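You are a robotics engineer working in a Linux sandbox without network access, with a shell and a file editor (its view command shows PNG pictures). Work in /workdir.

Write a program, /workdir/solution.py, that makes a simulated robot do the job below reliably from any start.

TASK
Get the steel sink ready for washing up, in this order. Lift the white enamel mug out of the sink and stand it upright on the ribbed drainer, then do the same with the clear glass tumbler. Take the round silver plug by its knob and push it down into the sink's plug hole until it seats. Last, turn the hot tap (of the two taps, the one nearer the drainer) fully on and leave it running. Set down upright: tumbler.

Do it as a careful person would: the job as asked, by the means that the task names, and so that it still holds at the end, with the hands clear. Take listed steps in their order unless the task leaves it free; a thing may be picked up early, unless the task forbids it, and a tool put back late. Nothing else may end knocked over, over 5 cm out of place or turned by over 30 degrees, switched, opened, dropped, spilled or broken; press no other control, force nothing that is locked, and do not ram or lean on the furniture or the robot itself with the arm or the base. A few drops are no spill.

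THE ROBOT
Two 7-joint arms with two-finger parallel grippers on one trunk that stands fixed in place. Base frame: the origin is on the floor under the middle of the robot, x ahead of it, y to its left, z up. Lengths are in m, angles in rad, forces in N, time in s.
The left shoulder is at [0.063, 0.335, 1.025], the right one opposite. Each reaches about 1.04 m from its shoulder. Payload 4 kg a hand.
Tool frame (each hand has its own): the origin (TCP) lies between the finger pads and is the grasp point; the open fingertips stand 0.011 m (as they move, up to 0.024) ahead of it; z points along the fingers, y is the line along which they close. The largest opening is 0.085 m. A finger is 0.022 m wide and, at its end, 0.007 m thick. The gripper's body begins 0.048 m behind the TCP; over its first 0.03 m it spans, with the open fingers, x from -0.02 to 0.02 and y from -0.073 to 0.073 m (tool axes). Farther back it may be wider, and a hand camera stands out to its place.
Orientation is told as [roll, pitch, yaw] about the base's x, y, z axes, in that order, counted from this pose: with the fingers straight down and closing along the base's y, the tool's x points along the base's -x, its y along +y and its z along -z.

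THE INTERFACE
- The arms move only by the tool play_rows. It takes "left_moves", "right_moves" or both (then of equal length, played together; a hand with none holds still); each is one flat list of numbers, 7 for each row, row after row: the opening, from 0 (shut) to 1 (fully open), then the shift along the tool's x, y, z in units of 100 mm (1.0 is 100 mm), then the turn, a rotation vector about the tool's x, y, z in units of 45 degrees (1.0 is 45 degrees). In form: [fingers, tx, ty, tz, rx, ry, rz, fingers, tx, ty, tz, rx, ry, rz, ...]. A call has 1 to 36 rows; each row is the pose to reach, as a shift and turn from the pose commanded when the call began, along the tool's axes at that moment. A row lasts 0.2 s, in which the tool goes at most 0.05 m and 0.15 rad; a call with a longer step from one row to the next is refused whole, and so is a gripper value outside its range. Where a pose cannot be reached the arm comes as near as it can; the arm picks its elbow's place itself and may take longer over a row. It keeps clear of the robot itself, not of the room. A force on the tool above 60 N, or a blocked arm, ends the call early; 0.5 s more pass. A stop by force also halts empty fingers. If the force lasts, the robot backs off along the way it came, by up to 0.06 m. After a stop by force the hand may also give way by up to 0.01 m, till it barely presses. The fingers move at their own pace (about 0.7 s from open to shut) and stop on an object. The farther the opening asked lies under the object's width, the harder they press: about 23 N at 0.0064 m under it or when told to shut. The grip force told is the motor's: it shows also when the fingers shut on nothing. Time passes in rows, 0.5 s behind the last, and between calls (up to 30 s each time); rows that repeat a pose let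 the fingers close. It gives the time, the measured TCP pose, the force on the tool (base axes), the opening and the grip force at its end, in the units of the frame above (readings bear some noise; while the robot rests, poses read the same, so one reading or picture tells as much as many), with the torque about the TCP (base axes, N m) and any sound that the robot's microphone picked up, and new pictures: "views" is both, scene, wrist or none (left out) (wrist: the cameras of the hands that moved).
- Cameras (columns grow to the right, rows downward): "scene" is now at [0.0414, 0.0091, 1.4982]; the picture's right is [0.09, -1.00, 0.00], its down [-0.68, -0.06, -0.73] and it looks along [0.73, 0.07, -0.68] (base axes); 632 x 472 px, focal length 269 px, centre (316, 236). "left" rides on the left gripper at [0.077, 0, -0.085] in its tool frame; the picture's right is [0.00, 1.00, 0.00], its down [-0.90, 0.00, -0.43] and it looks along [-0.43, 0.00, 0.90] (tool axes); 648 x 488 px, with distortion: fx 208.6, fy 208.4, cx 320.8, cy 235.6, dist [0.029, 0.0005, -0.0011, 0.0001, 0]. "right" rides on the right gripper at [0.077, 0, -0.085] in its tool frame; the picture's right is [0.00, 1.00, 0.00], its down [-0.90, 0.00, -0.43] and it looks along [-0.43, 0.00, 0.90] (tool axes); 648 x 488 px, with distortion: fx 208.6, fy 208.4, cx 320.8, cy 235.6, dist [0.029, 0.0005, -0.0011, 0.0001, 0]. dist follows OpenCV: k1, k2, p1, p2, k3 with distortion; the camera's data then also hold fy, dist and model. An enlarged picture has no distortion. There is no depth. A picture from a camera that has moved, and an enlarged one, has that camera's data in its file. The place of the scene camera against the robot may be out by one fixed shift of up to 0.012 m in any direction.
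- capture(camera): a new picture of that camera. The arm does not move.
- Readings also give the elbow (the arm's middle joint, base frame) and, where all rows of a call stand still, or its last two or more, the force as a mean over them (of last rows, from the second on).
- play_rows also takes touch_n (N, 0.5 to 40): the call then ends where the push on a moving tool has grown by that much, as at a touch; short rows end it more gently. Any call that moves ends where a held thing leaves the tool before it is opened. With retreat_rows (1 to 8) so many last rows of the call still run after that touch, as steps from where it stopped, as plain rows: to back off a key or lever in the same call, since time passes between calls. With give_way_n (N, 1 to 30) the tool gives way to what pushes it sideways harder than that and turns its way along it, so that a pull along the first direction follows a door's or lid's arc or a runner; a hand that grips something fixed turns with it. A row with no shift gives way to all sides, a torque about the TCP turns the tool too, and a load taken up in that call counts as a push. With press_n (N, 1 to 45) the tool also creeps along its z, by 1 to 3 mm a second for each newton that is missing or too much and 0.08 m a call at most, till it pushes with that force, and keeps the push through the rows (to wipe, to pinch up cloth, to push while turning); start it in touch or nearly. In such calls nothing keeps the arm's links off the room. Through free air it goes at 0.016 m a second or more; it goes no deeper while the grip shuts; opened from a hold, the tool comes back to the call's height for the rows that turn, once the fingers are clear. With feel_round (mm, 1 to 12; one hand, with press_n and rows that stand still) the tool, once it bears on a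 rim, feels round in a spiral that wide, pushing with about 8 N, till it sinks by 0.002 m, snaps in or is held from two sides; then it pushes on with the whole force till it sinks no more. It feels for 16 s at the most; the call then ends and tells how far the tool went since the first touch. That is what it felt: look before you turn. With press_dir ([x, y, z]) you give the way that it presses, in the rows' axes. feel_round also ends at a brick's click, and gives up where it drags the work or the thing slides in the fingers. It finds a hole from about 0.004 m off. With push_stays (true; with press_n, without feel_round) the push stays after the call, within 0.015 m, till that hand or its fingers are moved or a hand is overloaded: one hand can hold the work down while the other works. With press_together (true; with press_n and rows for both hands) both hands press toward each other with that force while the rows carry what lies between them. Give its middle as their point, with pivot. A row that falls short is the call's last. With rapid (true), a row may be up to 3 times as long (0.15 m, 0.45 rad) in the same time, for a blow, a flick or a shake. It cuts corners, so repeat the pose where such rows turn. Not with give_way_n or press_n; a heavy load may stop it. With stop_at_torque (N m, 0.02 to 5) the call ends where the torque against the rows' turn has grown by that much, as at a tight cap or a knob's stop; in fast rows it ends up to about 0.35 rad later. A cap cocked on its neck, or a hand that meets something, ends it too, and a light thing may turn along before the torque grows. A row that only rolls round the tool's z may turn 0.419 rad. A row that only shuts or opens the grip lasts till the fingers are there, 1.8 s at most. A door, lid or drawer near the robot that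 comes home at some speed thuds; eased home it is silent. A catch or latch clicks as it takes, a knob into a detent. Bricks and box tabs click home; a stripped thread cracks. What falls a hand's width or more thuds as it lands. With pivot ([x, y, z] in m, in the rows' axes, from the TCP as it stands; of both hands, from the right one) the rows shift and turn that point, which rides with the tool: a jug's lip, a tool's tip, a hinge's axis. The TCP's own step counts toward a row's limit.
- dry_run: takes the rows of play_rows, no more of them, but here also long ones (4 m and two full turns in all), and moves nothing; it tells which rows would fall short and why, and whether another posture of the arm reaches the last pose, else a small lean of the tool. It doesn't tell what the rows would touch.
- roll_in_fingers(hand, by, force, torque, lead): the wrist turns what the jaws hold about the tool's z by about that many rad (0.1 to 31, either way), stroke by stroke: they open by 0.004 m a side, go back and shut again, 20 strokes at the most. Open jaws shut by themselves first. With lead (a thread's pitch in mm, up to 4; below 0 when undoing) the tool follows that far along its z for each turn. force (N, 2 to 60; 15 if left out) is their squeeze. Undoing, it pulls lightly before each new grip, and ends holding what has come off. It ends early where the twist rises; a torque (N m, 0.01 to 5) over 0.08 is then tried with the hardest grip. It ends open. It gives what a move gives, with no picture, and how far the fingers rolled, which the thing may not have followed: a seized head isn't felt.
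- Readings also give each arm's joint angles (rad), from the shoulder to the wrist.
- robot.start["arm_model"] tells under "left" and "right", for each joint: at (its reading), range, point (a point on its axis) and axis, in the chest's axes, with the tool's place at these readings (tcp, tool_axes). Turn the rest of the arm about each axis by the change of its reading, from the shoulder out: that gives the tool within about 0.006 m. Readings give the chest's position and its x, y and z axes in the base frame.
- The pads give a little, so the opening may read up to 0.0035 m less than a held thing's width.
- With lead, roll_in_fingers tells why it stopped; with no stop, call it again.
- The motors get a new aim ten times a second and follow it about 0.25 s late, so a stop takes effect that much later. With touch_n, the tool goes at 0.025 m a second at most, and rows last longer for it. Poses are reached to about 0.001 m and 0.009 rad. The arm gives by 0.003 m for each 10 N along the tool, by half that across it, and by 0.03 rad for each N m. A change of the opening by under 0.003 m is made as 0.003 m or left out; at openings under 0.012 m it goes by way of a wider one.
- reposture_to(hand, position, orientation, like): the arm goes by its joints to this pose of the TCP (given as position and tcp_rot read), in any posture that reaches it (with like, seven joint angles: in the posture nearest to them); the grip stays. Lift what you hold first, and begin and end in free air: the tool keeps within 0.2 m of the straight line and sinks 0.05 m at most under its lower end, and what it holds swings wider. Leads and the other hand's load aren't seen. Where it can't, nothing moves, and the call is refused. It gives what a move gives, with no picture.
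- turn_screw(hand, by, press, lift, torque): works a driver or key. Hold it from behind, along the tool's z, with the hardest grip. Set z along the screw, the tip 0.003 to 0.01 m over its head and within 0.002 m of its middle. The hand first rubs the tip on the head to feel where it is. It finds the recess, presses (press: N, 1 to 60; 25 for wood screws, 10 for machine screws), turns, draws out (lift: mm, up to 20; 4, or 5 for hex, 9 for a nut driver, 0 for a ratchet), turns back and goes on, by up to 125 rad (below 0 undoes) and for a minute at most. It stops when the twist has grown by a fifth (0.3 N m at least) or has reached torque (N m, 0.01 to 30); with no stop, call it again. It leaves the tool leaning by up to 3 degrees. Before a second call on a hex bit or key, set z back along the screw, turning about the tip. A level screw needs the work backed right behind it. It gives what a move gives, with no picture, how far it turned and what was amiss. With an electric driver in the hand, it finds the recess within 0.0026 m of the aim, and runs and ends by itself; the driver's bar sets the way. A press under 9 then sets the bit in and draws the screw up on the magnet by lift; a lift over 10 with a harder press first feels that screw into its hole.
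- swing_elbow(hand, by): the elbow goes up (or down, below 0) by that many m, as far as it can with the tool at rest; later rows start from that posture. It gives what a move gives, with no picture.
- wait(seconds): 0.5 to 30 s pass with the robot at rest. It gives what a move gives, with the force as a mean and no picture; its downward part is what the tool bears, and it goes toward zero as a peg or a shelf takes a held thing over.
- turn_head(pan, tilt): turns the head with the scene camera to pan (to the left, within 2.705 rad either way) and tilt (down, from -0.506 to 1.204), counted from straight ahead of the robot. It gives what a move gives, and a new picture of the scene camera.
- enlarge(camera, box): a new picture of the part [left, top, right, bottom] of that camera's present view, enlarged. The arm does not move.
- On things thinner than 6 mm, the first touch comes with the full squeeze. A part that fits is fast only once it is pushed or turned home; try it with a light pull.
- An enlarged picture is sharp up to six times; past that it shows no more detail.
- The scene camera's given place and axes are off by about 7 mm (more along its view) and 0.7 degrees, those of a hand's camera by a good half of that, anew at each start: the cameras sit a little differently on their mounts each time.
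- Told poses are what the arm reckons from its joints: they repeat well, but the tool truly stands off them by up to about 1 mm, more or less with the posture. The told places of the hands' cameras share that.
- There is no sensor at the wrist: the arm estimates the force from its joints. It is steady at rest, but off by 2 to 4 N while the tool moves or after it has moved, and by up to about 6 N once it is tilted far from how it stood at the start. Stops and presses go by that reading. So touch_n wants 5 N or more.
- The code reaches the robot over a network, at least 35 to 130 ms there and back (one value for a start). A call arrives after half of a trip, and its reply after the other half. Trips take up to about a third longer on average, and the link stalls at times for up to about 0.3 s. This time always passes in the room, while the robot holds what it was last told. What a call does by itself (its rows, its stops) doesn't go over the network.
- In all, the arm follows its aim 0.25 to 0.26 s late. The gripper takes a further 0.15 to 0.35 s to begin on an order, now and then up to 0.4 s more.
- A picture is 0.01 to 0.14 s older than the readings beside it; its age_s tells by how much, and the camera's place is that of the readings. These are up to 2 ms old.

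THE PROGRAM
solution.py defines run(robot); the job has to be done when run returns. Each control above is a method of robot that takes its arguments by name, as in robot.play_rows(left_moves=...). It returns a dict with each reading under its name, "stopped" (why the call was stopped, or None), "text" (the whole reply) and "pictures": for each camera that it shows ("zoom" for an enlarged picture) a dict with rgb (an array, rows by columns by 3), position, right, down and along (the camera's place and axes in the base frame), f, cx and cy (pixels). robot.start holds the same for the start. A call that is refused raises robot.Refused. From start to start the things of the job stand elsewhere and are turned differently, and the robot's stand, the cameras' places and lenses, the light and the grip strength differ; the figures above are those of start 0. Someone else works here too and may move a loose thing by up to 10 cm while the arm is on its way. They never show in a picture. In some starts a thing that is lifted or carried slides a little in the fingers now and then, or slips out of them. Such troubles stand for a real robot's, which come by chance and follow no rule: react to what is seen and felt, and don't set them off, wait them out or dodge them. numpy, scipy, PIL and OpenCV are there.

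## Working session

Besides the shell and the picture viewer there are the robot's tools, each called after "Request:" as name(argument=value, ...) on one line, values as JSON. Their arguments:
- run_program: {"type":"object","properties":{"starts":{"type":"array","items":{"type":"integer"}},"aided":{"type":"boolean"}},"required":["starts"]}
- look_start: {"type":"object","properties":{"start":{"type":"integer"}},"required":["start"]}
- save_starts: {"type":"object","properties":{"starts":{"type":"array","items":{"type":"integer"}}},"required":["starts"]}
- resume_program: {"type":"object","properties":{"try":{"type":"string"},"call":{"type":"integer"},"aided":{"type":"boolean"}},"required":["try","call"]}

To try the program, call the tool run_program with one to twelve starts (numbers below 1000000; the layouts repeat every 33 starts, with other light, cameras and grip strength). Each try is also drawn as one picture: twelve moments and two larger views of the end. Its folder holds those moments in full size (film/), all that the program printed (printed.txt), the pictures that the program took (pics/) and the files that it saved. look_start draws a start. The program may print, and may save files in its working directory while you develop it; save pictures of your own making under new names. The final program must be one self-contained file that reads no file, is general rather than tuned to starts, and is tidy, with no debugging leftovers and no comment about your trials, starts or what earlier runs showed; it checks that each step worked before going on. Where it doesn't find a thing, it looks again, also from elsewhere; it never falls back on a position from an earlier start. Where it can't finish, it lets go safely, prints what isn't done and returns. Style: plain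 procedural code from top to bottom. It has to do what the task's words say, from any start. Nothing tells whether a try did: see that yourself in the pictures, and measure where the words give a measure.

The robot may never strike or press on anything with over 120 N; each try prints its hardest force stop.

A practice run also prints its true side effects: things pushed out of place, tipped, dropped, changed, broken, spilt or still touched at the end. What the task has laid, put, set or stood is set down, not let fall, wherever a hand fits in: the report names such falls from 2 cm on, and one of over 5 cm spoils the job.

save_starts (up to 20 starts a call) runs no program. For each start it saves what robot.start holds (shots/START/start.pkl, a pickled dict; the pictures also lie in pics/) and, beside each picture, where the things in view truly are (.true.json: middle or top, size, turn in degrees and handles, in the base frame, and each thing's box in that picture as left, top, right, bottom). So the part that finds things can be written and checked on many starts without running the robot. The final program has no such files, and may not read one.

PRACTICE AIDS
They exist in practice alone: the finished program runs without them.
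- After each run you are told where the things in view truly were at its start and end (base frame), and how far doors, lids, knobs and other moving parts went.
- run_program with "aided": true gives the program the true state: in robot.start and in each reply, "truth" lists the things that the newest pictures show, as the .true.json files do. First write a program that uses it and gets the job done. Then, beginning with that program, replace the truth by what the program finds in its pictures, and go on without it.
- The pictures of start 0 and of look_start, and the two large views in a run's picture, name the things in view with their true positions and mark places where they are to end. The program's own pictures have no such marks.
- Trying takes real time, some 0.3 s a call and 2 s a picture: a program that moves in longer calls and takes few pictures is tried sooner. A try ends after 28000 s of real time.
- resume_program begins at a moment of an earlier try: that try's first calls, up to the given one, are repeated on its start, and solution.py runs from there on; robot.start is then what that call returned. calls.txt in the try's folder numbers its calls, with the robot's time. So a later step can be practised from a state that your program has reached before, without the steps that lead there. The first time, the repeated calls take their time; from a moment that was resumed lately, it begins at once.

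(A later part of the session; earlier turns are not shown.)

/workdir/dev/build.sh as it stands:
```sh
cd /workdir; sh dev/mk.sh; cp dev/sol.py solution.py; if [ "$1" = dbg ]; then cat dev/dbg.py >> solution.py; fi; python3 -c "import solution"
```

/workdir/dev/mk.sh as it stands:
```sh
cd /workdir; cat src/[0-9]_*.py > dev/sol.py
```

Request:
run_program(starts=[1,6,19,12], aided=true)

```text
start 1: the program ran to its end; ended at 928 s after 500 calls; force stops 0; side effects: none; picture: runs/046_start1/film.png
truly, at the start (base frame, m): enamel mug middle [0.843, -0.109, 0.657], turned -120.0 degrees; catering sink drainer top [0.725, 0.345, 0.895], turned -90.0 degrees; tumbler middle [0.671, -0.107, 0.663], turned 177.0 degrees; plug middle [0.536, 0.131, 0.908], turned 58.0 degrees; catering sink plug hole top [0.73, -0.228, 0.617], turned -90.0 degrees; hot tap head middle [0.99, -0.138, 1.073], turned to 0.0 degrees (shut 0.0, open 85.0)
truly, at the end (base frame, m): enamel mug middle [0.561, 0.292, 0.935], turned -75.0 degrees; catering sink drainer top [0.725, 0.345, 0.895], turned -90.0 degrees; tumbler middle [0.687, 0.467, 0.941], turned -160.0 degrees; plug middle [0.729, -0.227, 0.631], turned 40.0 degrees; catering sink plug hole top [0.73, -0.228, 0.617], turned -90.0 degrees; hot tap head middle [0.99, -0.138, 1.073], turned to 0.0 degrees (shut 0.0, open 85.0)
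truly, parts that move: hot tap head turns from 0 (shut) to 85 (open) degrees: 0 at the start, 0 to 0 on the way, 0 at the end; cold tap head turns from 0 (shut) to 85 (open) degrees: 0 at the start, 0 to 0 on the way, 0 at the end
Try: drop 0 [-0.2   0.07  0.77] True 55
Try: drop 1 [-0.19  0.07  0.78] True 157
Try: drop 2 [-0.17  0.41  0.98] True 266

start 6: the program ran to its end; ended at 906 s after 490 calls; force stops 0; side effects: sink drain1 plug was dropped, not set down; picture: runs/046_start6/film.png
truly, at the start (base frame, m): enamel mug middle [0.872, -0.146, 0.657], turned 146.0 degrees; catering sink drainer top [0.725, 0.295, 0.895], turned -90.0 degrees; tumbler middle [0.801, -0.438, 0.663], turned 89.0 degrees; plug middle [0.58, 0.327, 0.908], turned 57.0 degrees; catering sink plug hole top [0.73, -0.278, 0.617], turned -90.0 degrees; hot tap head middle [0.99, -0.188, 1.073], turned to 0.0 degrees (shut 0.0, open 85.0)
truly, at the end (base frame, m): enamel mug middle [0.716, 0.119, 0.935], turned -174.0 degrees; catering sink drainer top [0.725, 0.295, 0.895], turned -90.0 degrees; tumbler middle [0.564, 0.136, 0.941], turned 134.0 degrees; plug middle [0.729, -0.278, 0.63], turned -121.0 degrees; catering sink plug hole top [0.73, -0.278, 0.617], turned -90.0 degrees; hot tap head middle [0.99, -0.188, 1.073], turned to 0.0 degrees (shut 0.0, open 85.0); glasswasher start button middle [0.482, 0.83, 1.061], slid to -0.0 (shut 0.0, open 0.002)
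truly, parts that move: hot tap head turns from 0 (shut) to 85 (open) degrees: 0 at the start, 0 to 0 on the way, 0 at the end; glasswasher start button slides from 0 (shut) to 2 (open) mm: -0 at the start, -0 to -0 on the way, -0 at the end; cold tap head turns from 0 (shut) to 85 (open) degrees: 0 at the start, 0 to 0 on the way, 0 at the end
Try: drop 0 [-0.15  0.12  0.95] True 278
Try: drop 1 [-0.16 -0.02  0.82] True 40
Trouble: the plug is no longer where it was.
Try: drop 2 [-0.17  0.58  0.98] True 137

start 19: the program ran to its end; ended at 1434 s after 789 calls; force stops 0; side effects: none; picture: runs/046_start19/film.png
truly, at the start (base frame, m): enamel mug middle [0.783, -0.253, 0.657], turned 158.0 degrees; catering sink drainer top [0.725, 0.395, 0.895], turned -90.0 degrees; tumbler middle [0.556, -0.061, 0.663], turned -76.0 degrees; plug middle [0.643, 0.263, 0.908], turned 170.0 degrees; catering sink plug hole top [0.73, -0.178, 0.617], turned -90.0 degrees; hot tap head middle [0.99, -0.088, 1.073], turned to 0.0 degrees (shut 0.0, open 85.0)
truly, at the end (base frame, m): enamel mug middle [0.681, 0.505, 0.935], turned -126.0 degrees; catering sink drainer top [0.725, 0.395, 0.895], turned -90.0 degrees; tumbler middle [0.565, 0.395, 0.941], turned -34.0 degrees; plug middle [0.66, -0.093, 0.63], turned -137.0 degrees; catering sink plug hole top [0.73, -0.178, 0.617], turned -90.0 degrees; hot tap head middle [0.99, -0.088, 1.073], turned to 0.0 degrees (shut 0.0, open 85.0)
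truly, parts that move: hot tap head turns from 0 (shut) to 85 (open) degrees: 0 at the start, 0 to 0 on the way, 0 at the end; cold tap head turns from 0 (shut) to 85 (open) degrees: 0 at the start, 0 to 0 on the way, 0 at the end
Trouble: the mug is no longer where it was.
Trouble: the hand met something on its way down.
Trouble: the hand met something on its way down.
Trouble: the hand met something on its way down.
Trouble: the hand met something on its way down.
Trouble: the hand met something on its way down.
Trouble: the hand met something on its way down.
Trouble: the hand met something on its way down.
Trouble: the hand met something on its way down.
Trouble: the hand met something on its way down.
Trouble: the plug slipped out of the fingers.
Try: drop 0 [-0.15  0.17  0.76] False 997

start 12: the program ran to its end; ended at 725 s after 388 calls; force stops 0; side effects: sink drain1 plug was dropped, not set down; picture: runs/046_start12/film.png
truly, at the start (base frame, m): enamel mug middle [0.686, 0.534, 0.657], turned -42.0 degrees; catering sink drainer top [0.339, 0.757, 0.895], turned -45.0 degrees; tumbler middle [0.595, 0.382, 0.663], turned -94.0 degrees; plug middle [0.267, 0.542, 0.908], turned -98.0 degrees; catering sink plug hole top [0.748, 0.355, 0.617], turned -45.0 degrees; hot tap head middle [0.868, 0.603, 1.073], turned to 0.0 degrees (shut 0.0, open 85.0)
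truly, at the end (base frame, m): enamel mug middle [0.525, 0.755, 0.935], turned 22.0 degrees; catering sink drainer top [0.339, 0.757, 0.895], turned -45.0 degrees; tumbler middle [0.314, 0.836, 0.941], turned -34.0 degrees; plug middle [0.745, 0.357, 0.63], turned 61.0 degrees; catering sink plug hole top [0.748, 0.355, 0.617], turned -45.0 degrees; hot tap head middle [0.868, 0.603, 1.073], turned to 0.0 degrees (shut 0.0, open 85.0)
truly, parts that move: hot tap head turns from 0 (shut) to 85 (open) degrees: 0 at the start, 0 to 0 on the way, 0 at the end; cold tap head turns from 0 (shut) to 85 (open) degrees: 0 at the start, 0 to 0 on the way, 0 at the end
Try: drop 0 [-0.15  0.04  0.9 ] True 47
Trouble: stopped in row 7 (left hand): the arm was blocked (forearm on something outside); the commanded pose is now the measured one.
Try: drop 1 [-0.08  0.21  0.86] True 259
Try: drop 2 [-0.1   0.49  0.98] True 63
```

```bash
cd /workdir && sh dev/build.sh; grep -c leant runs/046_*/log.txt; grep -c plan_turn_over runs/046_*/log.txt
```

```text
runs/046_start1/log.txt:0
runs/046_start12/log.txt:2
runs/046_start19/log.txt:0
runs/046_start6/log.txt:0
runs/046_start1/log.txt:2
runs/046_start12/log.txt:2
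runs/046_start19/log.txt:10
runs/046_start6/log.txt:1
```

```bash
cd /workdir; grep -B7 -m2 "Trouble: the hand met" runs/046_start19/log.txt | grep -v -E "use_hand|set_fingers" | cut -c1-220; grep -E "locate pic#[0-9]+ plug " runs/046_start19/log.txt | grep -o "tilt.*" | uniq -c | tr '\n' ';'; echo; grep -B7 -A3 -m1 "leant" runs/046_start12/log.txt | cut -c1-220
```

```text
  502 fit_fallen (pic#263, pic#268, pic#270) plug [ 0.7002 -0.1781  0.617 ] 0.26 ([0.5632 0.3928 0.895 ], [0.6906 0.5165 0.895 ], [ 0.7292 -0.1778  0.617 ]) -> (0.7438, [0.5274 0.0399 0.617 ], [ 0.6138 -0.1995 -0.7638]) 
  513 fit_fallen (pic#273, pic#276) plug [0.5274 0.0399 0.617 ] 0.02 ([0.5632 0.3928 0.895 ], [0.6906 0.5165 0.895 ], [ 0.7292 -0.1778  0.617 ]) -> (0.645, [0.527  0.0367 0.617 ], [ 0.6263 -0.1561 -0.7638]) 
  513 plan_turn_over plug [0.527  0.0367 0.617 ] [ 0.6263 -0.1561 -0.7638] arr(10, 3) -> {cost=6.385 hand=right held=[0.    0.    0.006] take=[ 0.5286  0.036   0.6457 -0.4189 -0.3     0.    ] put=[ 0.6431 -0.076   0.6487
  521 feel_toward [ 0.5286  0.036   0.6457 -0.4189 -0.3     0.    ] 7 0.005 -> True at [ 0.5296  0.0337  0.7451 -0.4246 -0.302   0.012 ] F [-0.3 -2.9  0.8] w 0.0852 el 1.2132 q [-0.3  1.2 -0.8]
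Trouble: the hand met something on its way down.
--
  588 fit_fallen (pic#313, pic#318, pic#320) plug [ 0.7002 -0.1781  0.617 ] 0.26 ([0.5632 0.3928 0.895 ], [0.6906 0.5165 0.895 ], [ 0.7292 -0.1778  0.617 ]) -> (0.7467, [0.5266 0.0391 0.617 ], [ 0.6065 -0.2208 -0.7638]) 
  598 fit_fallen (pic#323, pic#326) plug [0.5266 0.0391 0.617 ] 0.02 ([0.5632 0.3928 0.895 ], [0.6906 0.5165 0.895 ], [ 0.7292 -0.1778  0.617 ]) -> (0.6642, [0.5266 0.0363 0.617 ], [ 0.6263 -0.1561 -0.7638]) 
  598 plan_turn_over plug [0.5266 0.0363 0.617 ] [ 0.6263 -0.1561 -0.7638] arr(10, 3) -> {cost=6.377 hand=left held=[0.    0.    0.006] take=[ 0.5282  0.0356  0.6457 -0.4189 -0.3     0.    ] put=[ 0.6431 -0.076   0.6487 
  620 feel_toward [ 0.5282  0.0356  0.6457 -0.4189 -0.3     0.    ] 7 0.005 -> True at [ 0.5286  0.0337  0.7397 -0.4246 -0.3     0.009 ] F [ 1.9 -3.5 -0.7] w 0.0852 el 1.1971 q [-0.4  1.3  0.1]
Trouble: the hand met something on its way down.
      1 tilt 0 yaw 170.0;      2 tilt None yaw -90.0;      3 tilt 0 yaw 170.0;      3 tilt 0 yaw 161.0;      5 tilt 0 yaw 151.0;     55 tilt 138 yaw -93.0;
    carry 287 533 [0.6639, 0.3613, 0.6854] 0.0672 27.8
    carry 288 535 [0.691, 0.3591, 0.6863] 0.0672 27.7
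    carry 289 537 [0.7171, 0.3577, 0.6861] 0.0672 27.7
    carry 290 539 [0.7439, 0.356, 0.6859] 0.0672 27.9
    carry 291 541 [0.7708, 0.3544, 0.6853] 0.0672 27.4
    carry 292 543 [0.7969, 0.3529, 0.685] 0.0672 27.6
  swing 293 2.4 left by 0.032 got 0.028 tcp moved 0.0011 [ 0.7969  0.3529  0.685   0.6976  0.745  -0.002 ] el 1.16 [ 1.1  0.4 -2. ] load
  ! call 294 ['the left forearm leant on something, up to 72 N', 'stopped in row 7 (left hand): the arm was blocked (forearm on something outside); the commanded pose is now the measured one']
    carry 294 548 [0.8246, 0.3575, 0.6948] 0.0672 27.9
Trouble: stopped in row 7 (left hand): the arm was blocked (forearm on something outside); the commanded pose is now the measured one.
  ! call 295 ['the left forearm leant on something, up to 18 N']
```

```bash
cd /workdir && ls && wc -l src/*.py solution.py && cat dev/build.sh && cat src/0_head.py src/1_geo.py
```

```text
dev
pics
runs
shots
solution.py
src
start0
view
    66 src/0_head.py
    68 src/1_geo.py
   241 src/2_vis.py
   239 src/3_plan.py
   142 src/4_move.py
   179 src/5_look.py
   405 src/6_task.py
  1340 solution.py
  2680 total
cd /workdir; sh dev/mk.sh; cp dev/sol.py solution.py; if [ "$1" = dbg ]; then cat dev/dbg.py >> solution.py; fi; python3 -c "import solution"
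"""Get a steel sink ready for washing up.

The mug and then the tumbler go from the bowl to the drainer, the plug is pushed into
the plug hole, and the hot tap is turned fully on.

A hand's pose is the array [x, y, z, yaw, lean, roll]: the TCP in the base frame, the
bearing on which the hand camera stands out, how far the fingers lean from straight down
toward that bearing, and their roll to the side.
The sink's own frame lies under the plug hole, with x toward the taps and y toward the drainer.
"""
import heapq
import itertools
from contextlib import suppress
from types import SimpleNamespace

import cv2
import numpy as np
from scipy.ndimage import map_coordinates
from scipy.spatial.transform import Rotation

# The shape of the sink unit, in its own frame. Areas are (x from, x to, y from, y to).
BOWL = (-0.272, 0.208, -0.286, 0.286)
DRAINER = (-0.262, 0.244, 0.316, 0.827)
WORKTOP = (-0.305, 0.293, -0.337, 0.873)
BOWL_Z, DRAINER_Z, WORKTOP_Z = 0.617, 0.895, 0.902
TAP_X, TAP_Y, SPOKE_Z, CAP_Z = 0.26, 0.09, 1.076, 1.085
# From how far beside its middle the bowl or the drainer is looked over.
OVERVIEWS = ((0.0, 0.08), (-0.04, -0.08), (-0.12, 0.0))

# The loose things: outer radius and height.
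RADIUS = {"mug": 0.044, "tumbler": 0.040, "plug": 0.034}
HEIGHT = {"mug": 0.080, "tumbler": 0.092, "plug": 0.027}
# How far someone else may have moved a loose thing since it was last seen.
STRAY = 0.1
# A vessel's radius at its foot and under its rim.
TAPER = {"mug": (0.0395, 0.0423), "tumbler": (0.0345, 0.0385)}
# A thing that has fallen over, a vessel on its side or the plug on its knob:
# how far its axis is then tilted, the height of its middle, and from what tilt it would settle upright.
FALLEN_TILT = {"mug": 1.535, "tumbler": 1.52, "plug": 2.44}
FALLEN_HEIGHT = {"mug": 0.042, "tumbler": 0.038, "plug": 0.023}
SETTLING_TILT = {"mug": 0.35, "tumbler": 0.3, "plug": 1.0}

# The circles by which things are told: (radius, height over the thing's foot, weight).
# A weight below 0 stands for a circle that the thing does not have.
CIRCLES = {
    "mug": [(0.0435, 0.079, 0.7), (0.039, 0.078, 0.35), (0.029, 0.078, -0.2)],
    "tumbler": [(0.0382, 0.091, 1.1), (0.0448, 0.091, -0.5), (0.026, 0.091, -0.2)],
    "plug": [(0.033, 0.006, 0.55), (0.027, 0.008, 0.45), (0.009, 0.026, 0.25)],
    "plug hole": [(0.045, 0.001, 0.4), (0.0308, 0.001, 0.4), (0.020, 0.001, 0.3)],
    "knob": [(0.009, 0.026, 1.0)],
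    "strainer": [(0.020, 0.001, 1.0)],
}

# The robot.
SIDE = {"left": 1, "right": -1}
UPPER_ARM, FOREARM, WRIST_TO_TCP, ARM_RADIUS = 0.421, 0.314, 0.31, 0.047
LONGEST_STRETCH = 0.722
FULL_OPENING, PINCH_OPENING = 0.085, 0.044
# How far the fingers may lean to push the plug home, to lift a vessel, and to pinch anything at all.
STEEPEST_PUSH, STEEPEST_LIFT, STEEPEST_PINCH = 0.3, 0.6, 1.05
# How far the hand comes straight down on a thing, and goes straight up off it.
HOVER = 0.1
# How far the open fingers slide along themselves to get round a whole thing past its rim, and off it again.
PAST_RIM = {"mug": 0.035, "tumbler": 0.035, "plug": 0.0}
FINGERS_DOWN = np.diag([1.0, -1.0, -1.0])


# ---------------------------------------------------------------- geometry

def wrap(angle):
    return (angle + np.pi) % (2 * np.pi) - np.pi


def turn_z(angle):
    return Rotation.from_euler("z", angle).as_matrix()


def bearing(angle):
    """The level unit vector(s) on that bearing."""
    return np.stack([np.cos(angle), np.sin(angle), np.zeros_like(angle)], axis=-1)


def from_sink(sink, points):
    return np.asarray(points, float) @ turn_z(sink[2]).T + [sink[0], sink[1], 0.0]


def to_sink(sink, points):
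    return (np.asarray(points, float) - [sink[0], sink[1], 0.0]) @ turn_z(sink[2])


def depth_inside(area, points, corner=0.05):
    """How far points of the sink's frame lie inside an area with round corners (below 0: outside)."""
    x = np.abs(points[..., 0] - (area[0] + area[1]) / 2) - (area[1] - area[0]) / 2 + corner
    y = np.abs(points[..., 1] - (area[2] + area[3]) / 2) - (area[3] - area[2]) / 2 + corner
    return corner - np.hypot(np.maximum(x, 0), np.maximum(y, 0)) - np.minimum(np.maximum(x, y), 0)


def level_distance(a, b):
    return np.linalg.norm(np.asarray(a)[..., :2] - np.asarray(b)[..., :2], axis=-1)


def grid(*axes):
    return np.array(list(itertools.product(*axes)), float)


def tool_axes(poses):
    """The tool's x, y and z axes, as columns, at one pose or many."""
    return Rotation.from_euler("ZYX", np.asarray(poses)[..., 3:] * [1, -1, 1]).as_matrix() @ FINGERS_DOWN


def pose_of(position, axes, near_yaw):
    yaw, pitch, roll = Rotation.from_matrix(axes @ FINGERS_DOWN).as_euler("ZYX")
    return np.array([*position, near_yaw + wrap(yaw - near_yaw), -pitch, roll])


def shifted(poses, by):
    return poses + np.append(by, np.zeros(3))


def raised(poses, by):
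    return shifted(poses, [0, 0, by])


def drawn_back(poses, by):
    return np.concatenate([poses[..., :3] - by * tool_axes(poses)[..., 2], poses[..., 3:]], axis=-1)


def fallen_axes(name, every):
    """The directions from foot to top that a fallen thing may have, that many degrees apart.
    The plug may also balance on its knob."""
    tilt = FALLEN_TILT[name]
    axes = np.sin(tilt) * bearing(np.radians(np.arange(0, 360, every))) + [0, 0, np.cos(tilt)]
    return np.vstack([axes, [0, 0, -1]]) if name == "plug" else axes
```

```bash
cd /workdir && cat src/3_plan.py
```

```text
# ---------------------------------------------------------------- reach and room

def shoulder(hand):
    return np.array([0.063, 0.335 * SIDE[hand], 1.025])


def arm_bearing(hand, points):
    offset = np.asarray(points)[..., :3] - shoulder(hand)
    return np.arctan2(offset[..., 1], offset[..., 0])


def make_poses(hand, points, yaws, leans, in_tool, rolls=0):
    """Poses that bring the tool-frame point in_tool to the given points, with the wrist least twisted."""
    poses = np.zeros((len(yaws), 6))
    poses[:, 3], poses[:, 4], poses[:, 5] = yaws, leans, rolls
    poses[:, :3] = points - tool_axes(poses) @ in_tool
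    ahead = arm_bearing(hand, poses)
    poses[:, 3] = ahead + wrap(yaws - ahead)
    return poses


def posture(hand, poses):
    """Wrists, elbows (taken to be up), how far the arm is stretched, and which of the poses it can reach."""
    pointing = tool_axes(poses)[:, :, 2]
    wrist = poses[:, :3] - WRIST_TO_TCP * pointing
    stretch = np.linalg.norm(wrist - shoulder(hand), axis=1)
    out = (wrist - shoulder(hand)) / stretch[:, None]
    up = [0, 0, 1] - out * out[:, 2:]
    up /= np.linalg.norm(up, axis=1, keepdims=True)
    along = np.minimum((stretch ** 2 + UPPER_ARM ** 2 - FOREARM ** 2) / (2 * stretch), UPPER_ARM)[:, None]
    elbow = shoulder(hand) + along * out + np.sqrt(UPPER_ARM ** 2 - along ** 2) * up
    bend = np.arccos(np.clip(np.sum((wrist - elbow) * pointing, axis=1) / FOREARM, -1, 1))
    twist = np.abs(poses[:, 3] - arm_bearing(hand, wrist))
    return wrist, elbow, stretch, (stretch > 0.3) & (stretch < LONGEST_STRETCH) & (bend < 1.97) & (twist < 2.5)


def hand_balls(opening):
    """Balls (x, y, z, radius) in the tool's frame that cover fingers, gripper and cameras."""
    balls = [(0, 0, -0.075, 0.028), (0.083, 0, -0.098, 0.028)]
    balls += [(0, 0, z, ARM_RADIUS) for z in (-0.115, -0.15, -0.185)]
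    balls += [(x, y, -0.092, 0.018) for x, y, _ in 0.038 * bearing(np.radians(np.arange(90, 271, 30.0)))]
    balls += [(0.058, y, -0.15, 0.024) for y in (-0.033, 0, 0.033)]
    for side in (-1, 1):
        balls += [(0, side * (opening / 2 + 0.003), 0.010, 0.012), (0, side * (opening / 2 + 0.006), -0.012, 0.013),
                  (0, side * (opening / 2 + 0.014), -0.035, 0.018), (0, side * (0.03 + 0.3 * opening), -0.062, 0.02)]
    return np.array(balls)


def room_around(job, points, skip, stray=0.0):
    """Distance from base-frame points to the sink, the wall, the taps and the loose things but skip,
    wherever those may be within stray of their last places."""
    local = to_sink(job.sink, points)
    x, y, z = np.moveaxis(local, -1, 0)
    inside = depth_inside(BOWL, local)
    top = np.where(depth_inside(DRAINER, local) > 0.01, DRAINER_Z, WORKTOP_Z)
    gaps = [np.where(z > top, np.hypot(np.maximum(inside, 0), z - top), np.minimum(inside, z - BOWL_Z)),
            WORKTOP[1] + 0.01 - x,
            np.hypot(np.hypot(x - TAP_X, np.abs(y) - TAP_Y), np.maximum(z - SPOKE_Z + 0.01, 0)) - 0.04,
            np.hypot(np.hypot(x - np.clip(x, 0.115, TAP_X), np.abs(y) - TAP_Y), z - np.clip(z, 1.0, 1.03)) - 0.02]
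    for name, thing in job.things.items():
        if name != skip:
            posts = [(thing.foot, RADIUS[name])]
            if name == "mug":
                posts.append((thing.foot, 0.076) if thing.handle is None
                             else (thing.foot + 0.058 * bearing(thing.handle), 0.018))
            for foot, radius in posts:
                beside, over = level_distance(points, foot) - radius - stray, z - foot[2] - HEIGHT[name]
                gaps.append(np.where(over > 0, np.hypot(np.maximum(beside, 0), over), beside))
    return np.min(gaps, axis=0)


def clearance(job, hand, poses, balls, skip=None, stray=0.0):
    """The least room around the balls, the wrist and the forearm at each pose."""
    wrist, elbow = posture(hand, poses)[:2]
    axes = tool_axes(poses)
    middles = poses[:, None, :3] + np.einsum("nij,mj->nmi", axes, balls[:, :3])
    arm = np.concatenate([np.linspace(wrist + 0.09 * axes[:, :, 2], wrist, 3, endpoint=False, axis=1),
                          np.linspace(wrist, elbow, 8, axis=1)], axis=1)
    # The arm is wider along the wrist's hinge than across it.
    hinge = np.cross(wrist - elbow, axes[:, :, 2])[:, None]
    hinge *= 0.014 / (np.linalg.norm(hinge, axis=2, keepdims=True) + 1e-9)
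    room = room_around(job, np.concatenate([middles, arm + hinge, arm - hinge], axis=1), skip, stray)
    return (room - np.append(balls[:, 3], [ARM_RADIUS] * 2 * arm.shape[1])).min(axis=1)


def strain(job, hand, poses, balls, skip=None, least=0.006):
    """A cost for each pose that grows with tight room, a stretched arm and a twisted wrist,
    and near poses that the hand has failed to reach."""
    stretch, reached = posture(hand, poses)[2:]
    room = np.zeros(len(poses))
    if reached.any():
        room[reached] = clearance(job, hand, poses[reached], balls, skip)
    cost = (25 * np.maximum(0.035 - room, 0) + 8 * np.maximum(stretch - 0.695, 0)
            + 0.06 * np.abs(poses[:, 3] - arm_bearing(hand, poses)))
    for missed in job.missed[hand]:
        cost += np.maximum(1 - np.linalg.norm((poses - missed) * [10, 10, 10, 0.7, 5, 0], axis=1), 0)
    return np.where(room > least, cost, np.inf)


def find_route(job, start, goal, balls, skip):
    """Poses to go through from start to goal that keep hand and load clear, or None."""
    hubs = from_sink(job.sink, grid((-0.16, -0.04), (-0.12, 0.0, 0.14, 0.34), (0.85, 1.03, 1.1, 1.16)))
    nodes = [start, goal]
    for end in (start, goal):
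        nodes += [raised(end, z - end[2]) for z in (0.83, 0.9, 1.03, 1.1, 1.16) if z > end[2]]
        nodes += [np.append(hub, end[3:]) for hub in hubs]
    nodes = np.array(nodes)
    room = np.where(posture(job.hand, nodes)[3], clearance(job, job.hand, nodes, balls, skip), 0)

    def length(a, b):
        return np.linalg.norm((nodes[a] - nodes[b]) * [1, 1, 1, 0.15, 0.25, 0.25])

    def is_clear(a, b, margin, stray):
        """Whether a leg stays in reach and keeps the margin, or the room at its tighter end.
        From an end that has no room it must lead away."""
        leg = np.linspace(nodes[a], nodes[b], int(length(a, b) / 0.01) + 2)
        reached = posture(job.hand, leg)[3]
        if not reached[np.argmax(reached):].all():
            return False
        rooms = clearance(job, job.hand, leg, balls, skip, stray)
        gain = np.linspace(0, 0.2 * length(a, b), len(leg))
        needed = np.minimum(rooms[0] + gain, rooms[-1] + gain[::-1])
        return (rooms > np.minimum(needed, np.clip(needed.min(), 0.006, margin)) - 0.004).all()

    for margin, stray in ((0.03, STRAY), (0.03, STRAY / 2), (0.03, 0), (0.012, 0)):
        queue, done = [(0.0, 0.0, [0])], set()
        while queue:
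            _, gone, path = heapq.heappop(queue)
            here = path[-1]
            if here in done or (here and not all(is_clear(*path[-2:], margin, by) for by in {0, stray})):
                continue
            if here == 1:
                return list(nodes[path[1:]])
            done.add(here)
            for node in range(1, len(nodes)):
                if node not in done and (node == 1 or room[node] > margin):
                    cost = gone + length(here, node) + 0.03
                    heapq.heappush(queue, (cost + length(node, 1), cost, path + [node]))
    return None


def foot_in_tool(name, side, lean):
    """Where a thing's foot is in the tool's frame: the plug is pinched by its knob, a vessel by its wall."""
    up = np.array([np.sin(lean), 0, -np.cos(lean)])
    if name == "plug":
        return np.array([-0.004 * lean, 0, 0.013 + 0.003 * lean]) - 0.022 * up
    under_rim = np.interp(lean, (0, STEEPEST_LIFT, STEEPEST_PINCH), (0.04, 0.026, 0))
    return np.array([0, side * (RADIUS[name] - 0.003), 0]) - (HEIGHT[name] - under_rim) * up


def end_strain(job, hand, poses, name, opening=PINCH_OPENING):
    """The strain of coming straight down on a thing, or with it, at each pose."""
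    balls = hand_balls(opening)
    return np.maximum(strain(job, hand, poses, balls[balls[:, 2] < -0.02], name),
                      strain(job, hand, raised(poses, HOVER), balls, name))


def plan_carry(job, name, foot, spots, spot_costs, steepest):
    """The easiest way to take a thing that stands at foot and stand it on one of the spots, or None."""
    yaws = np.radians(np.arange(0, 360, 10.0))
    spot_of, turn_of = grid(range(len(spots)), range(0, len(yaws), 2)).astype(int).T
    handle = job.things[name].handle if foot is job.things[name].foot else None
    sides = (0,) if name == "plug" else (-1, 1)
    best = None
    for lean, hand, side in itertools.product(np.arange(0, steepest + 0.01, 0.075), SIDE, sides):
        held = foot_in_tool(name, side, lean)
        takes = make_poses(hand, foot, yaws, lean, held)
        take_costs = end_strain(job, hand, takes, name) + 1.2 * lean + 0.05 * (hand != job.hand)
        if handle is not None:
            apart = np.abs(wrap(yaws + side * np.pi / 2 - handle))
            take_costs += np.where(apart < 0.8, np.inf, 0.4 * np.maximum(1.3 - apart, 0))
        if take_costs.min() >= (best.cost if best else np.inf):
            continue
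        puts = make_poses(hand, spots[spot_of], yaws[turn_of], lean, held)
        put_costs = end_strain(job, hand, puts, name) + spot_costs[spot_of]
        take = takes[np.argmin(take_costs)]
        put_costs += 0.03 * np.abs(puts[:, 3] - take[3])
        cost = take_costs.min() + put_costs.min()
        if cost < (best.cost if best else np.inf):
            best = SimpleNamespace(cost=cost, hand=hand, held=held, take=take, put=puts[np.argmin(put_costs)])
    return best


def across_strain(job, hand, poses, name):
    """The strain of getting the open fingers round a whole thing, or off it, at each pose.
    A hand that leans far out of the arm's plane drags the elbow down."""
    sideways = np.abs(np.sin(poses[:, 4]) * np.sin(poses[:, 3] - arm_bearing(hand, poses)))
    ends = [end_strain(job, hand, drawn_back(poses, by), name, FULL_OPENING) for by in {0, PAST_RIM[name]}]
    return np.max(ends, axis=0) + 4 * np.maximum(sideways - 0.35, 0)


def plan_turn_over(job, name, spot, axis, spots):
    """The easiest way to take a fallen thing across its middle and lean the hand till it would settle upright,
    or else to lay it on another spot, crosswise to the sink, from where that is easier. None if there is none."""
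    held, tipped, leans = np.array([0, 0, 0.006]), np.arctan2(axis[1], axis[0]), np.arange(-0.9, 1.31, 0.1)
    takes = grid([0], [0], [0], tipped + np.radians(range(0, 360, 5)), leans[leans < 0.85], np.arange(-2, 3) / 5)
    in_tool = axis @ tool_axes(takes)
    fits = takes[:, 5] == 0 if name == "plug" else (np.abs(in_tool[:, 1:]) < [0.04, 0.5]).all(axis=1)
    takes, in_tool = takes[fits], in_tool[fits]
    # The grip lies toward the end over which the hand leans, which keeps that end off the palm.
    grips = spot + [0, 0, FALLEN_HEIGHT[name]] - 0.7 * PAST_RIM[name] * in_tool[:, 2:] * axis
    spot_of, yaws, put_leans = grid(range(len(spots)), np.radians(range(0, 360, 20)), leans).T
    tilt_left = np.arccos(np.clip(in_tool[:, :1] * np.sin(put_leans) - in_tool[:, 2:] * np.cos(put_leans), -1, 1))
    askew = np.abs(in_tool[:, 1:2])
    outcome = 3 * (askew + np.abs(takes[:, 5:])) + np.select(
        [(tilt_left < SETTLING_TILT[name]) & (askew < 0.05), np.abs(tilt_left - FALLEN_TILT[name]) < 0.05],
        [3 * tilt_left, 5 + np.abs(np.cos(yaws - job.sink[2]))], np.inf)
    choices = []
    for hand in SIDE:
        takes = make_poses(hand, grips, takes[:, 3], takes[:, 4], held, takes[:, 5])
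        puts = make_poses(hand, spots[spot_of.astype(int)] + [0, 0, FALLEN_HEIGHT[name] + 0.003], yaws, put_leans, held)
        costs = (outcome + across_strain(job, hand, takes, name)[:, None] + across_strain(job, hand, puts, name)
                 + 2 * np.abs(puts[:, 2] - spot[2]))
        take, put = np.unravel_index(np.argmin(costs), costs.shape)
        choices.append(SimpleNamespace(cost=costs.min(), hand=hand, held=held, take=takes[take], put=puts[put]))
    best = min(choices, key=lambda choice: choice.cost)
    return best if best.cost < np.inf else None


def plan_view(job, target, eye, half):
    """The hand and pose whose camera comes nearest to eye and sees half around target past the fingers."""
    options = grid(np.linspace(-0.16, 0.12, 8), np.linspace(-0.12, 0.12, 7),
                   np.radians(np.arange(-90, 91, 30)), np.arange(0, 0.8, 0.15))
    eyes = eye + np.pad(options[:, :2], ((0, 0), (0, 1))) @ turn_z(job.sink[2]).T
    choices = []
    for hand in SIDE:
        poses = make_poses(hand, eyes, options[:, 2] + job.sink[2], options[:, 3], job.mounts[hand]["position"])
        sight = np.einsum("nji,nj->ni", tool_axes(poses), target - eyes)
        hidden = np.hypot(np.maximum(np.arctan2(half - sight[:, 0], sight[:, 2]) - 0.58, 0),
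                          np.maximum(np.arctan2(half + sight[:, 0], sight[:, 2]) - 0.40, 0))
        costs = (strain(job, hand, poses, hand_balls(FULL_OPENING), least=0.025) + 4 * level_distance(eyes, eye)
                 + 3 * hidden + half * np.abs(options[:, 2]) + 0.1 * options[:, 3] + 0.35 * (hand != job.hand))
        choices.append((costs.min(), hand, poses[np.argmin(costs)]))
    cost, hand, pose = min(choices, key=lambda choice: choice[0])
    if np.isinf(cost):
        raise RuntimeError("no hand can get a view of the place")
    return hand, pose
```

```bash
cd /workdir && cat src/4_move.py src/5_look.py
```

```text
# ---------------------------------------------------------------- moving

def reading(job, what):
    return np.array(job.readings[f"{job.hand}_{what}"])


def present_pose(job):
    """The working hand's pose; its yaw is counted on through the twist of forearm and wrist."""
    model = job.robot.start["arm_model"][job.hand]
    twist = -np.sign(np.dot(model["axis"][6], model["tool_axes"][2])) * reading(job, "joint angles")[[4, 6]].sum()
    position = reading(job, "position")
    axes = Rotation.from_euler("xyz", reading(job, "tcp_rot")).as_matrix() @ np.diag([-1.0, 1.0, -1.0])
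    return pose_of(position, axes, arm_bearing(job.hand, position) + twist)


def play(job, poses, **options):
    """Play one row for each pose with the working hand. Returns why the call was stopped, or None."""
    start = present_pose(job)
    axes = tool_axes(start)
    poses = np.array(poses)
    shifts = (poses[:, :3] - start[:3]) @ axes / 0.1
    turns = Rotation.from_matrix(axes.T @ tool_axes(poses)).as_rotvec() / (np.pi / 4)
    fingers = np.full((len(poses), 1), job.opening[job.hand] / FULL_OPENING)
    options[f"{job.hand}_moves"] = np.hstack([fingers, shifts, turns]).ravel().tolist()
    job.readings = job.robot.play_rows(**options)
    return job.readings["stopped"]


def elbow_sag(job):
    """How far the elbow is under the place that the routes are planned for."""
    return posture(job.hand, present_pose(job)[None])[1][0, 2] - reading(job, "elbow")[2]


def raise_elbow(job):
    """Swing the elbow back up if it has sagged. Returns how far it rose."""
    sag = elbow_sag(job)
    if sag > 0.018:
        job.readings = job.robot.swing_elbow(hand=job.hand, by=float(sag))
    return sag - elbow_sag(job)


def move(job, goal, step=0.04):
    """Go straight to a pose at no more than step a row, in parts that start and stop softly.
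    The elbow sags as the hand leans, so each part leans it only a little."""
    for _ in range(20):
        start = present_pose(job)
        change = np.abs(goal - start)
        rows = max(np.linalg.norm(change[:3]) / step, change[3:].sum() / (3.4 * step))
        leaning = change[4] + change[3] * max(abs(start[4]), abs(goal[4]))
        parts = int(max(rows / 33, leaning / 0.45)) + 1
        end, count = start + (goal - start) / parts, int(rows / parts) + 3
        speeds = np.minimum(np.minimum(np.arange(count), np.arange(count)[::-1]) + 1, 3)
        stopped = play(job, start + np.outer(np.cumsum(speeds) / speeds.sum(), end - start))
        if stopped:
            break
        risen = raise_elbow(job)
        clear = elbow_sag(job) < 0.07 or reading(job, "elbow")[2] > WORKTOP_Z + 0.22
        arrived = np.linalg.norm(reading(job, "position") - end[:3]) < 0.015
        if not clear or not (arrived or risen > 0.02):
            break
        if arrived and parts == 1:
            return
    job.missed[job.hand].append(goal)
    raise RuntimeError(stopped or "the arm cannot follow the way to its pose")


def feel_toward(job, goal, force, step=0.004):
    """Go slowly toward a pose until the hand meets that force. Returns whether it did."""
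    start = present_pose(job)
    count = int(np.clip(np.linalg.norm(goal[:3] - start[:3]) / step + 1, 2, 36))
    return play(job, np.linspace(start, goal, count + 1)[1:], touch_n=force) is not None


def set_fingers(job, opening):
    job.opening[job.hand] = opening
    play(job, [present_pose(job)])


def travel(job, goal):
    """Go to a pose by a clear route, with whatever the hand holds."""
    balls = hand_balls(max(job.opening[job.hand], float(reading(job, "grip_width"))))
    if job.load:
        balls = np.vstack([balls, job.load.balls])
    route = find_route(job, present_pose(job), goal, balls, job.load and job.load.name)
    if route is None:
        raise RuntimeError("there is no clear way for the hand")
    for pose in route:
        move(job, pose, 0.025 if job.load else 0.04)


def rest_pose(hand):
    return np.array([0.15, 0.68 * SIDE[hand], 1.22, 1.3 * SIDE[hand], 0.2, 0])


def ready_pose(hand):
    return np.array([0.42, 0.42 * SIDE[hand], 1.2, 0.25 * SIDE[hand], 0.1, 0])


def clear_the_view(job):
    """Swing both hands out to the sides, turning their cameras outward."""
    for hand in SIDE:
        job.hand = hand
        start, ready = present_pose(job), ready_pose(hand)
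        ready[3] += (start[3] - arm_bearing(hand, start)) / 2
        ready[4] = 0
        move(job, ready)
        move(job, rest_pose(hand))
    job.hand = None


def put_hand_away(job):
    if job.hand:
        travel(job, ready_pose(job.hand))
        move(job, rest_pose(job.hand))
        job.hand = None


def unwind(job):
    """Out in free air, bring the arm into the posture in which none of its joints is twisted."""
    travel(job, ready_pose(job.hand) + [0.13, 0, 0, 0, 0.6, 0])
    plain = [0.0, 0.0, 0.0, 1.6, 0.0, 0.9, 0.0]
    for _ in range(4):
        if np.abs(reading(job, "joint angles") - plain).max() < 0.7:
            return
        with suppress(job.robot.Refused):
            job.readings = job.robot.reposture_to(hand=job.hand, position=reading(job, "position").tolist(),
                                                  orientation=reading(job, "tcp_rot").tolist(), like=plain)


def use_hand(job, hand):
    """Make that hand the working one, with neither upper arm nor forearm rolled over; the other rests aside."""
    if hand != job.hand:
        put_hand_away(job)
        job.hand = hand
        move(job, ready_pose(hand))
    upper_arm_roll, forearm_roll = np.abs(reading(job, "joint angles")[[2, 4]])
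    if upper_arm_roll > 1.2 or forearm_roll > 2:
        unwind(job)
    if hand not in job.camera_shifts:
        true_up_camera(job)


# ---------------------------------------------------------------- looking

def camera_mount(start, hand):
    """A hand camera's data with its place and axes told in the tool's frame."""
    picture = start["pictures"][hand]
    axes = Rotation.from_euler("xyz", start[f"{hand}_tcp_rot"]).as_matrix() @ np.diag([-1.0, 1.0, -1.0])
    mount = {**picture, **{key: picture[key] @ axes for key in ("right", "down", "along")}}
    mount["position"] = (picture["position"] - start[f"{hand}_position"]) @ axes
    return mount


def enlarge_at(job, camera, view, target, zoom):
    """An enlarged picture about the target, which is given in the same frame as the camera's view."""
    size = np.array(view["rgb"].shape[1::-1])
    half = size / zoom / 2
    middle = np.clip(project(view, target), half, size - half)
    box = np.round([*(middle - half), *(middle + half)]).astype(int).tolist()
    return job.robot.enlarge(camera=camera, box=box)["pictures"]["zoom"]


def hand_picture(job, target, half):
    """A picture by the working hand's camera that takes in half around the target."""
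    pose, mount = present_pose(job), job.mounts[job.hand]
    in_tool = (target - pose[:3]) @ tool_axes(pose)
    depth = (in_tool - mount["position"]) @ mount["along"]
    zoom = np.clip(len(mount["rgb"]) / 2 / mount["f"] * depth / half, 1.1, 6)
    picture = enlarge_at(job, job.hand, mount, in_tool, zoom)
    shift = tool_axes(pose) @ job.camera_shifts.get(job.hand, np.zeros(3))
    return {**picture, "position": picture["position"] + shift}


def true_up_camera(job):
    """Measure how the working hand's camera sits on its mount, with the dark fingers against bright steel."""
    job.opening[job.hand] = FULL_OPENING
    local = grid(np.arange(-0.14, 0.1, 0.03), (-0.05, 0.0, 0.05, 0.44, 0.47, 0.5), [1.06])
    places = from_sink(job.sink, local)
    poses = make_poses(job.hand, places, arm_bearing(job.hand, places), 0.8, np.zeros(3))
    costs = (strain(job, job.hand, poses, hand_balls(FULL_OPENING)) + (depth_inside(DRAINER, local) < 0)
             + np.abs(posture(job.hand, poses)[2] - 0.45))
    pictures = []
    for goal in poses[np.argsort(costs)[:5]]:
        travel(job, goal)
        pose = present_pose(job)
        pictures.append(enlarge_at(job, job.hand, job.mounts[job.hand], np.zeros(3), 2.8))
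        if len(pictures) > 1:
            blend = {**pictures[-1], "rgb": np.mean([picture["rgb"] for picture in pictures], axis=0)}
            contrast, shift = camera_shift(blend, pose[:3], tool_axes(pose), float(reading(job, "grip_width")))
            if contrast > 0.35:
                job.camera_shifts[job.hand] = shift
                return
    job.camera_shifts[job.hand] = np.zeros(3)


def look_from(job, eye, target, half):
    """Bring a hand camera as near to eye as it can come, and take a picture of the target."""
    hand, pose = plan_view(job, target, eye, half)
    use_hand(job, hand)
    travel(job, pose)
    if job.opening[hand] != FULL_OPENING:
        set_fingers(job, FULL_OPENING)
    return hand_picture(job, target, half)


def find_sink(job):
    """Find the sink with the head camera, then place it more exactly with a hand camera."""
    first_pan = job.robot.start["head pan, tilt"][0]
    for pan in (first_pan, first_pan - 0.4, first_pan + 0.4, 0.0, -0.9, 0.9):
        job.readings = job.robot.turn_head(pan=pan, tilt=0.75)
        picture = job.readings["pictures"]["scene"]
        ahead = 0.7 * bearing(pan) + [0, 0, WORKTOP_Z]
        score, sink = match_sink(picture, ahead, 1.1, 0.008, pan + np.radians(np.arange(-80, 81, 2)))
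        tap = from_sink(sink, [TAP_X, TAP_Y, CAP_Z])
        if score > 0.5 and find_cap(enlarge_at(job, "scene", picture, tap, 5), tap, 0.15) is not None:
            job.sink = sink
            break
    else:
        raise RuntimeError("the sink is nowhere in sight")
    middle = from_sink(job.sink, [-0.02, 0.27, WORKTOP_Z])
    for eye in ([-0.17, 0.27, 1.33], [-0.22, 0.17, 1.36], [-0.1, 0.35, 1.3]):
        picture = look_from(job, from_sink(job.sink, eye), middle, 0.4)
        score, sink = match_sink(picture, middle, 0.75, 0.003, job.sink[2] + np.radians(np.arange(-4, 4.1, 0.25)))
        if score > 0.35 and level_distance(sink, job.sink) < 0.1:
            job.sink = sink
            return
    raise RuntimeError("the sink is not where the head camera showed it")


def locate(picture, name, near, half):
    """The best score within half of near, and the foot of the thing that would give it."""
    score, foot = peak(circle_scores(picture, name, near, half, 0.0012), near, 0.0012)
    return score, peak(circle_scores(picture, name, foot, 0.003, 0.0005), foot, 0.0005)[1]


def inspect(job, name, near):
    """Look straight down at a place. If the thing stands upright there, note where and return True."""
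    top = near + [0, 0, HEIGHT[name]]
    picture = look_from(job, top + [0, 0, 0.25], top, 0.09)
    score, foot = locate(picture, name, near, 0.03)
    if score < 0.6 or is_look_alike(picture, name, foot):
        return False
    job.things[name] = SimpleNamespace(foot=foot, handle=handle_bearing(picture, foot) if name == "mug" else None)
    return True


def middle_of(job, area):
    return from_sink(job.sink, [np.mean(area[:2]), np.mean(area[2:]), BOWL_Z if area is BOWL else DRAINER_Z])


def overview(job, area, offset):
    """A picture of the whole bowl or drainer, from that far beside its middle."""
    middle = middle_of(job, area)
    eye = middle + turn_z(job.sink[2]) @ [*offset, 0.543 if area is BOWL else 0.345]
    return look_from(job, eye, middle + [0, 0, 0.04], 0.28)


def survey(job, area, names):
    """Look over the bowl or the drainer, from more places if need be, and note which of the things stand there."""
    middle, cell = middle_of(job, area), 0.0012
    for name in names:
        job.things.pop(name, None)
    maps = {name: [] for name in names}
    for offsets in (OVERVIEWS[:2], OVERVIEWS[2:]):
        for offset in offsets:
            picture = overview(job, area, offset)
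            for name in names:
                maps[name].append(circle_scores(picture, name, middle, 0.26, cell))
        for name in names:
            scores = np.sort(maps[name], axis=0)[-2:].mean(axis=0)
            for _ in range(4):
                score, foot = peak(scores, middle, cell)
                if name in job.things or score < 0.5:
                    break
                cv2.circle(scores, cv2.minMaxLoc(scores)[3], int(0.035 / cell), 0, -1)
                if all(np.linalg.norm(foot - other.foot) > 0.05 for other in job.things.values()):
                    inspect(job, name, foot)
        if all(name in job.things for name in names):
            return


def seek(job, name):
    """Look for a thing, first where it was last seen, then all over the sink. Returns whether it is seen standing."""
    areas = (DRAINER, BOWL) if name == "plug" else (BOWL, DRAINER)
    if name in job.things:
        if inspect(job, name, job.things[name].foot):
            return True
        areas = (DRAINER, BOWL) if on_drainer(job, name, -0.05) else (BOWL, DRAINER)
    for area in areas:
        survey(job, area, [name])
        if name in job.things:
            return True
    return False


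def find(job, name):
    if not seek(job, name):
        raise RuntimeError(f"the {name} is not to be seen standing anywhere")


def find_fallen(job, name):
    """The spot where a thing lies that has fallen over, and the direction from its foot to its top."""
    taken = [thing.foot for thing in job.things.values()] + ([job.hole] if name == "plug" else [])
    for area in (BOWL, DRAINER):
        overviews = [overview(job, area, offset) for offset in OVERVIEWS]
        for _ in range(2):
            near = fit_fallen(overviews, name, middle_of(job, area), 0.26, taken)[1]
            middle, half = near + [0, 0, FALLEN_HEIGHT[name]], 0.047 + HEIGHT[name] / 2
            pictures = [look_from(job, middle + [-0.05, y, 0.2], middle, half) for y in (0.06, -0.06)]
            score, spot, axis = fit_fallen(pictures, name, near, 0.02, taken)
            if score > 0.55:
                return spot, axis
            taken.append(near)
    raise RuntimeError(f"the {name} is not to be seen anywhere")


def on_drainer(job, name, margin=0.035):
    foot = job.things[name].foot
    return foot[2] > BOWL_Z + 0.1 and depth_inside(DRAINER, to_sink(job.sink, foot)) > margin
```

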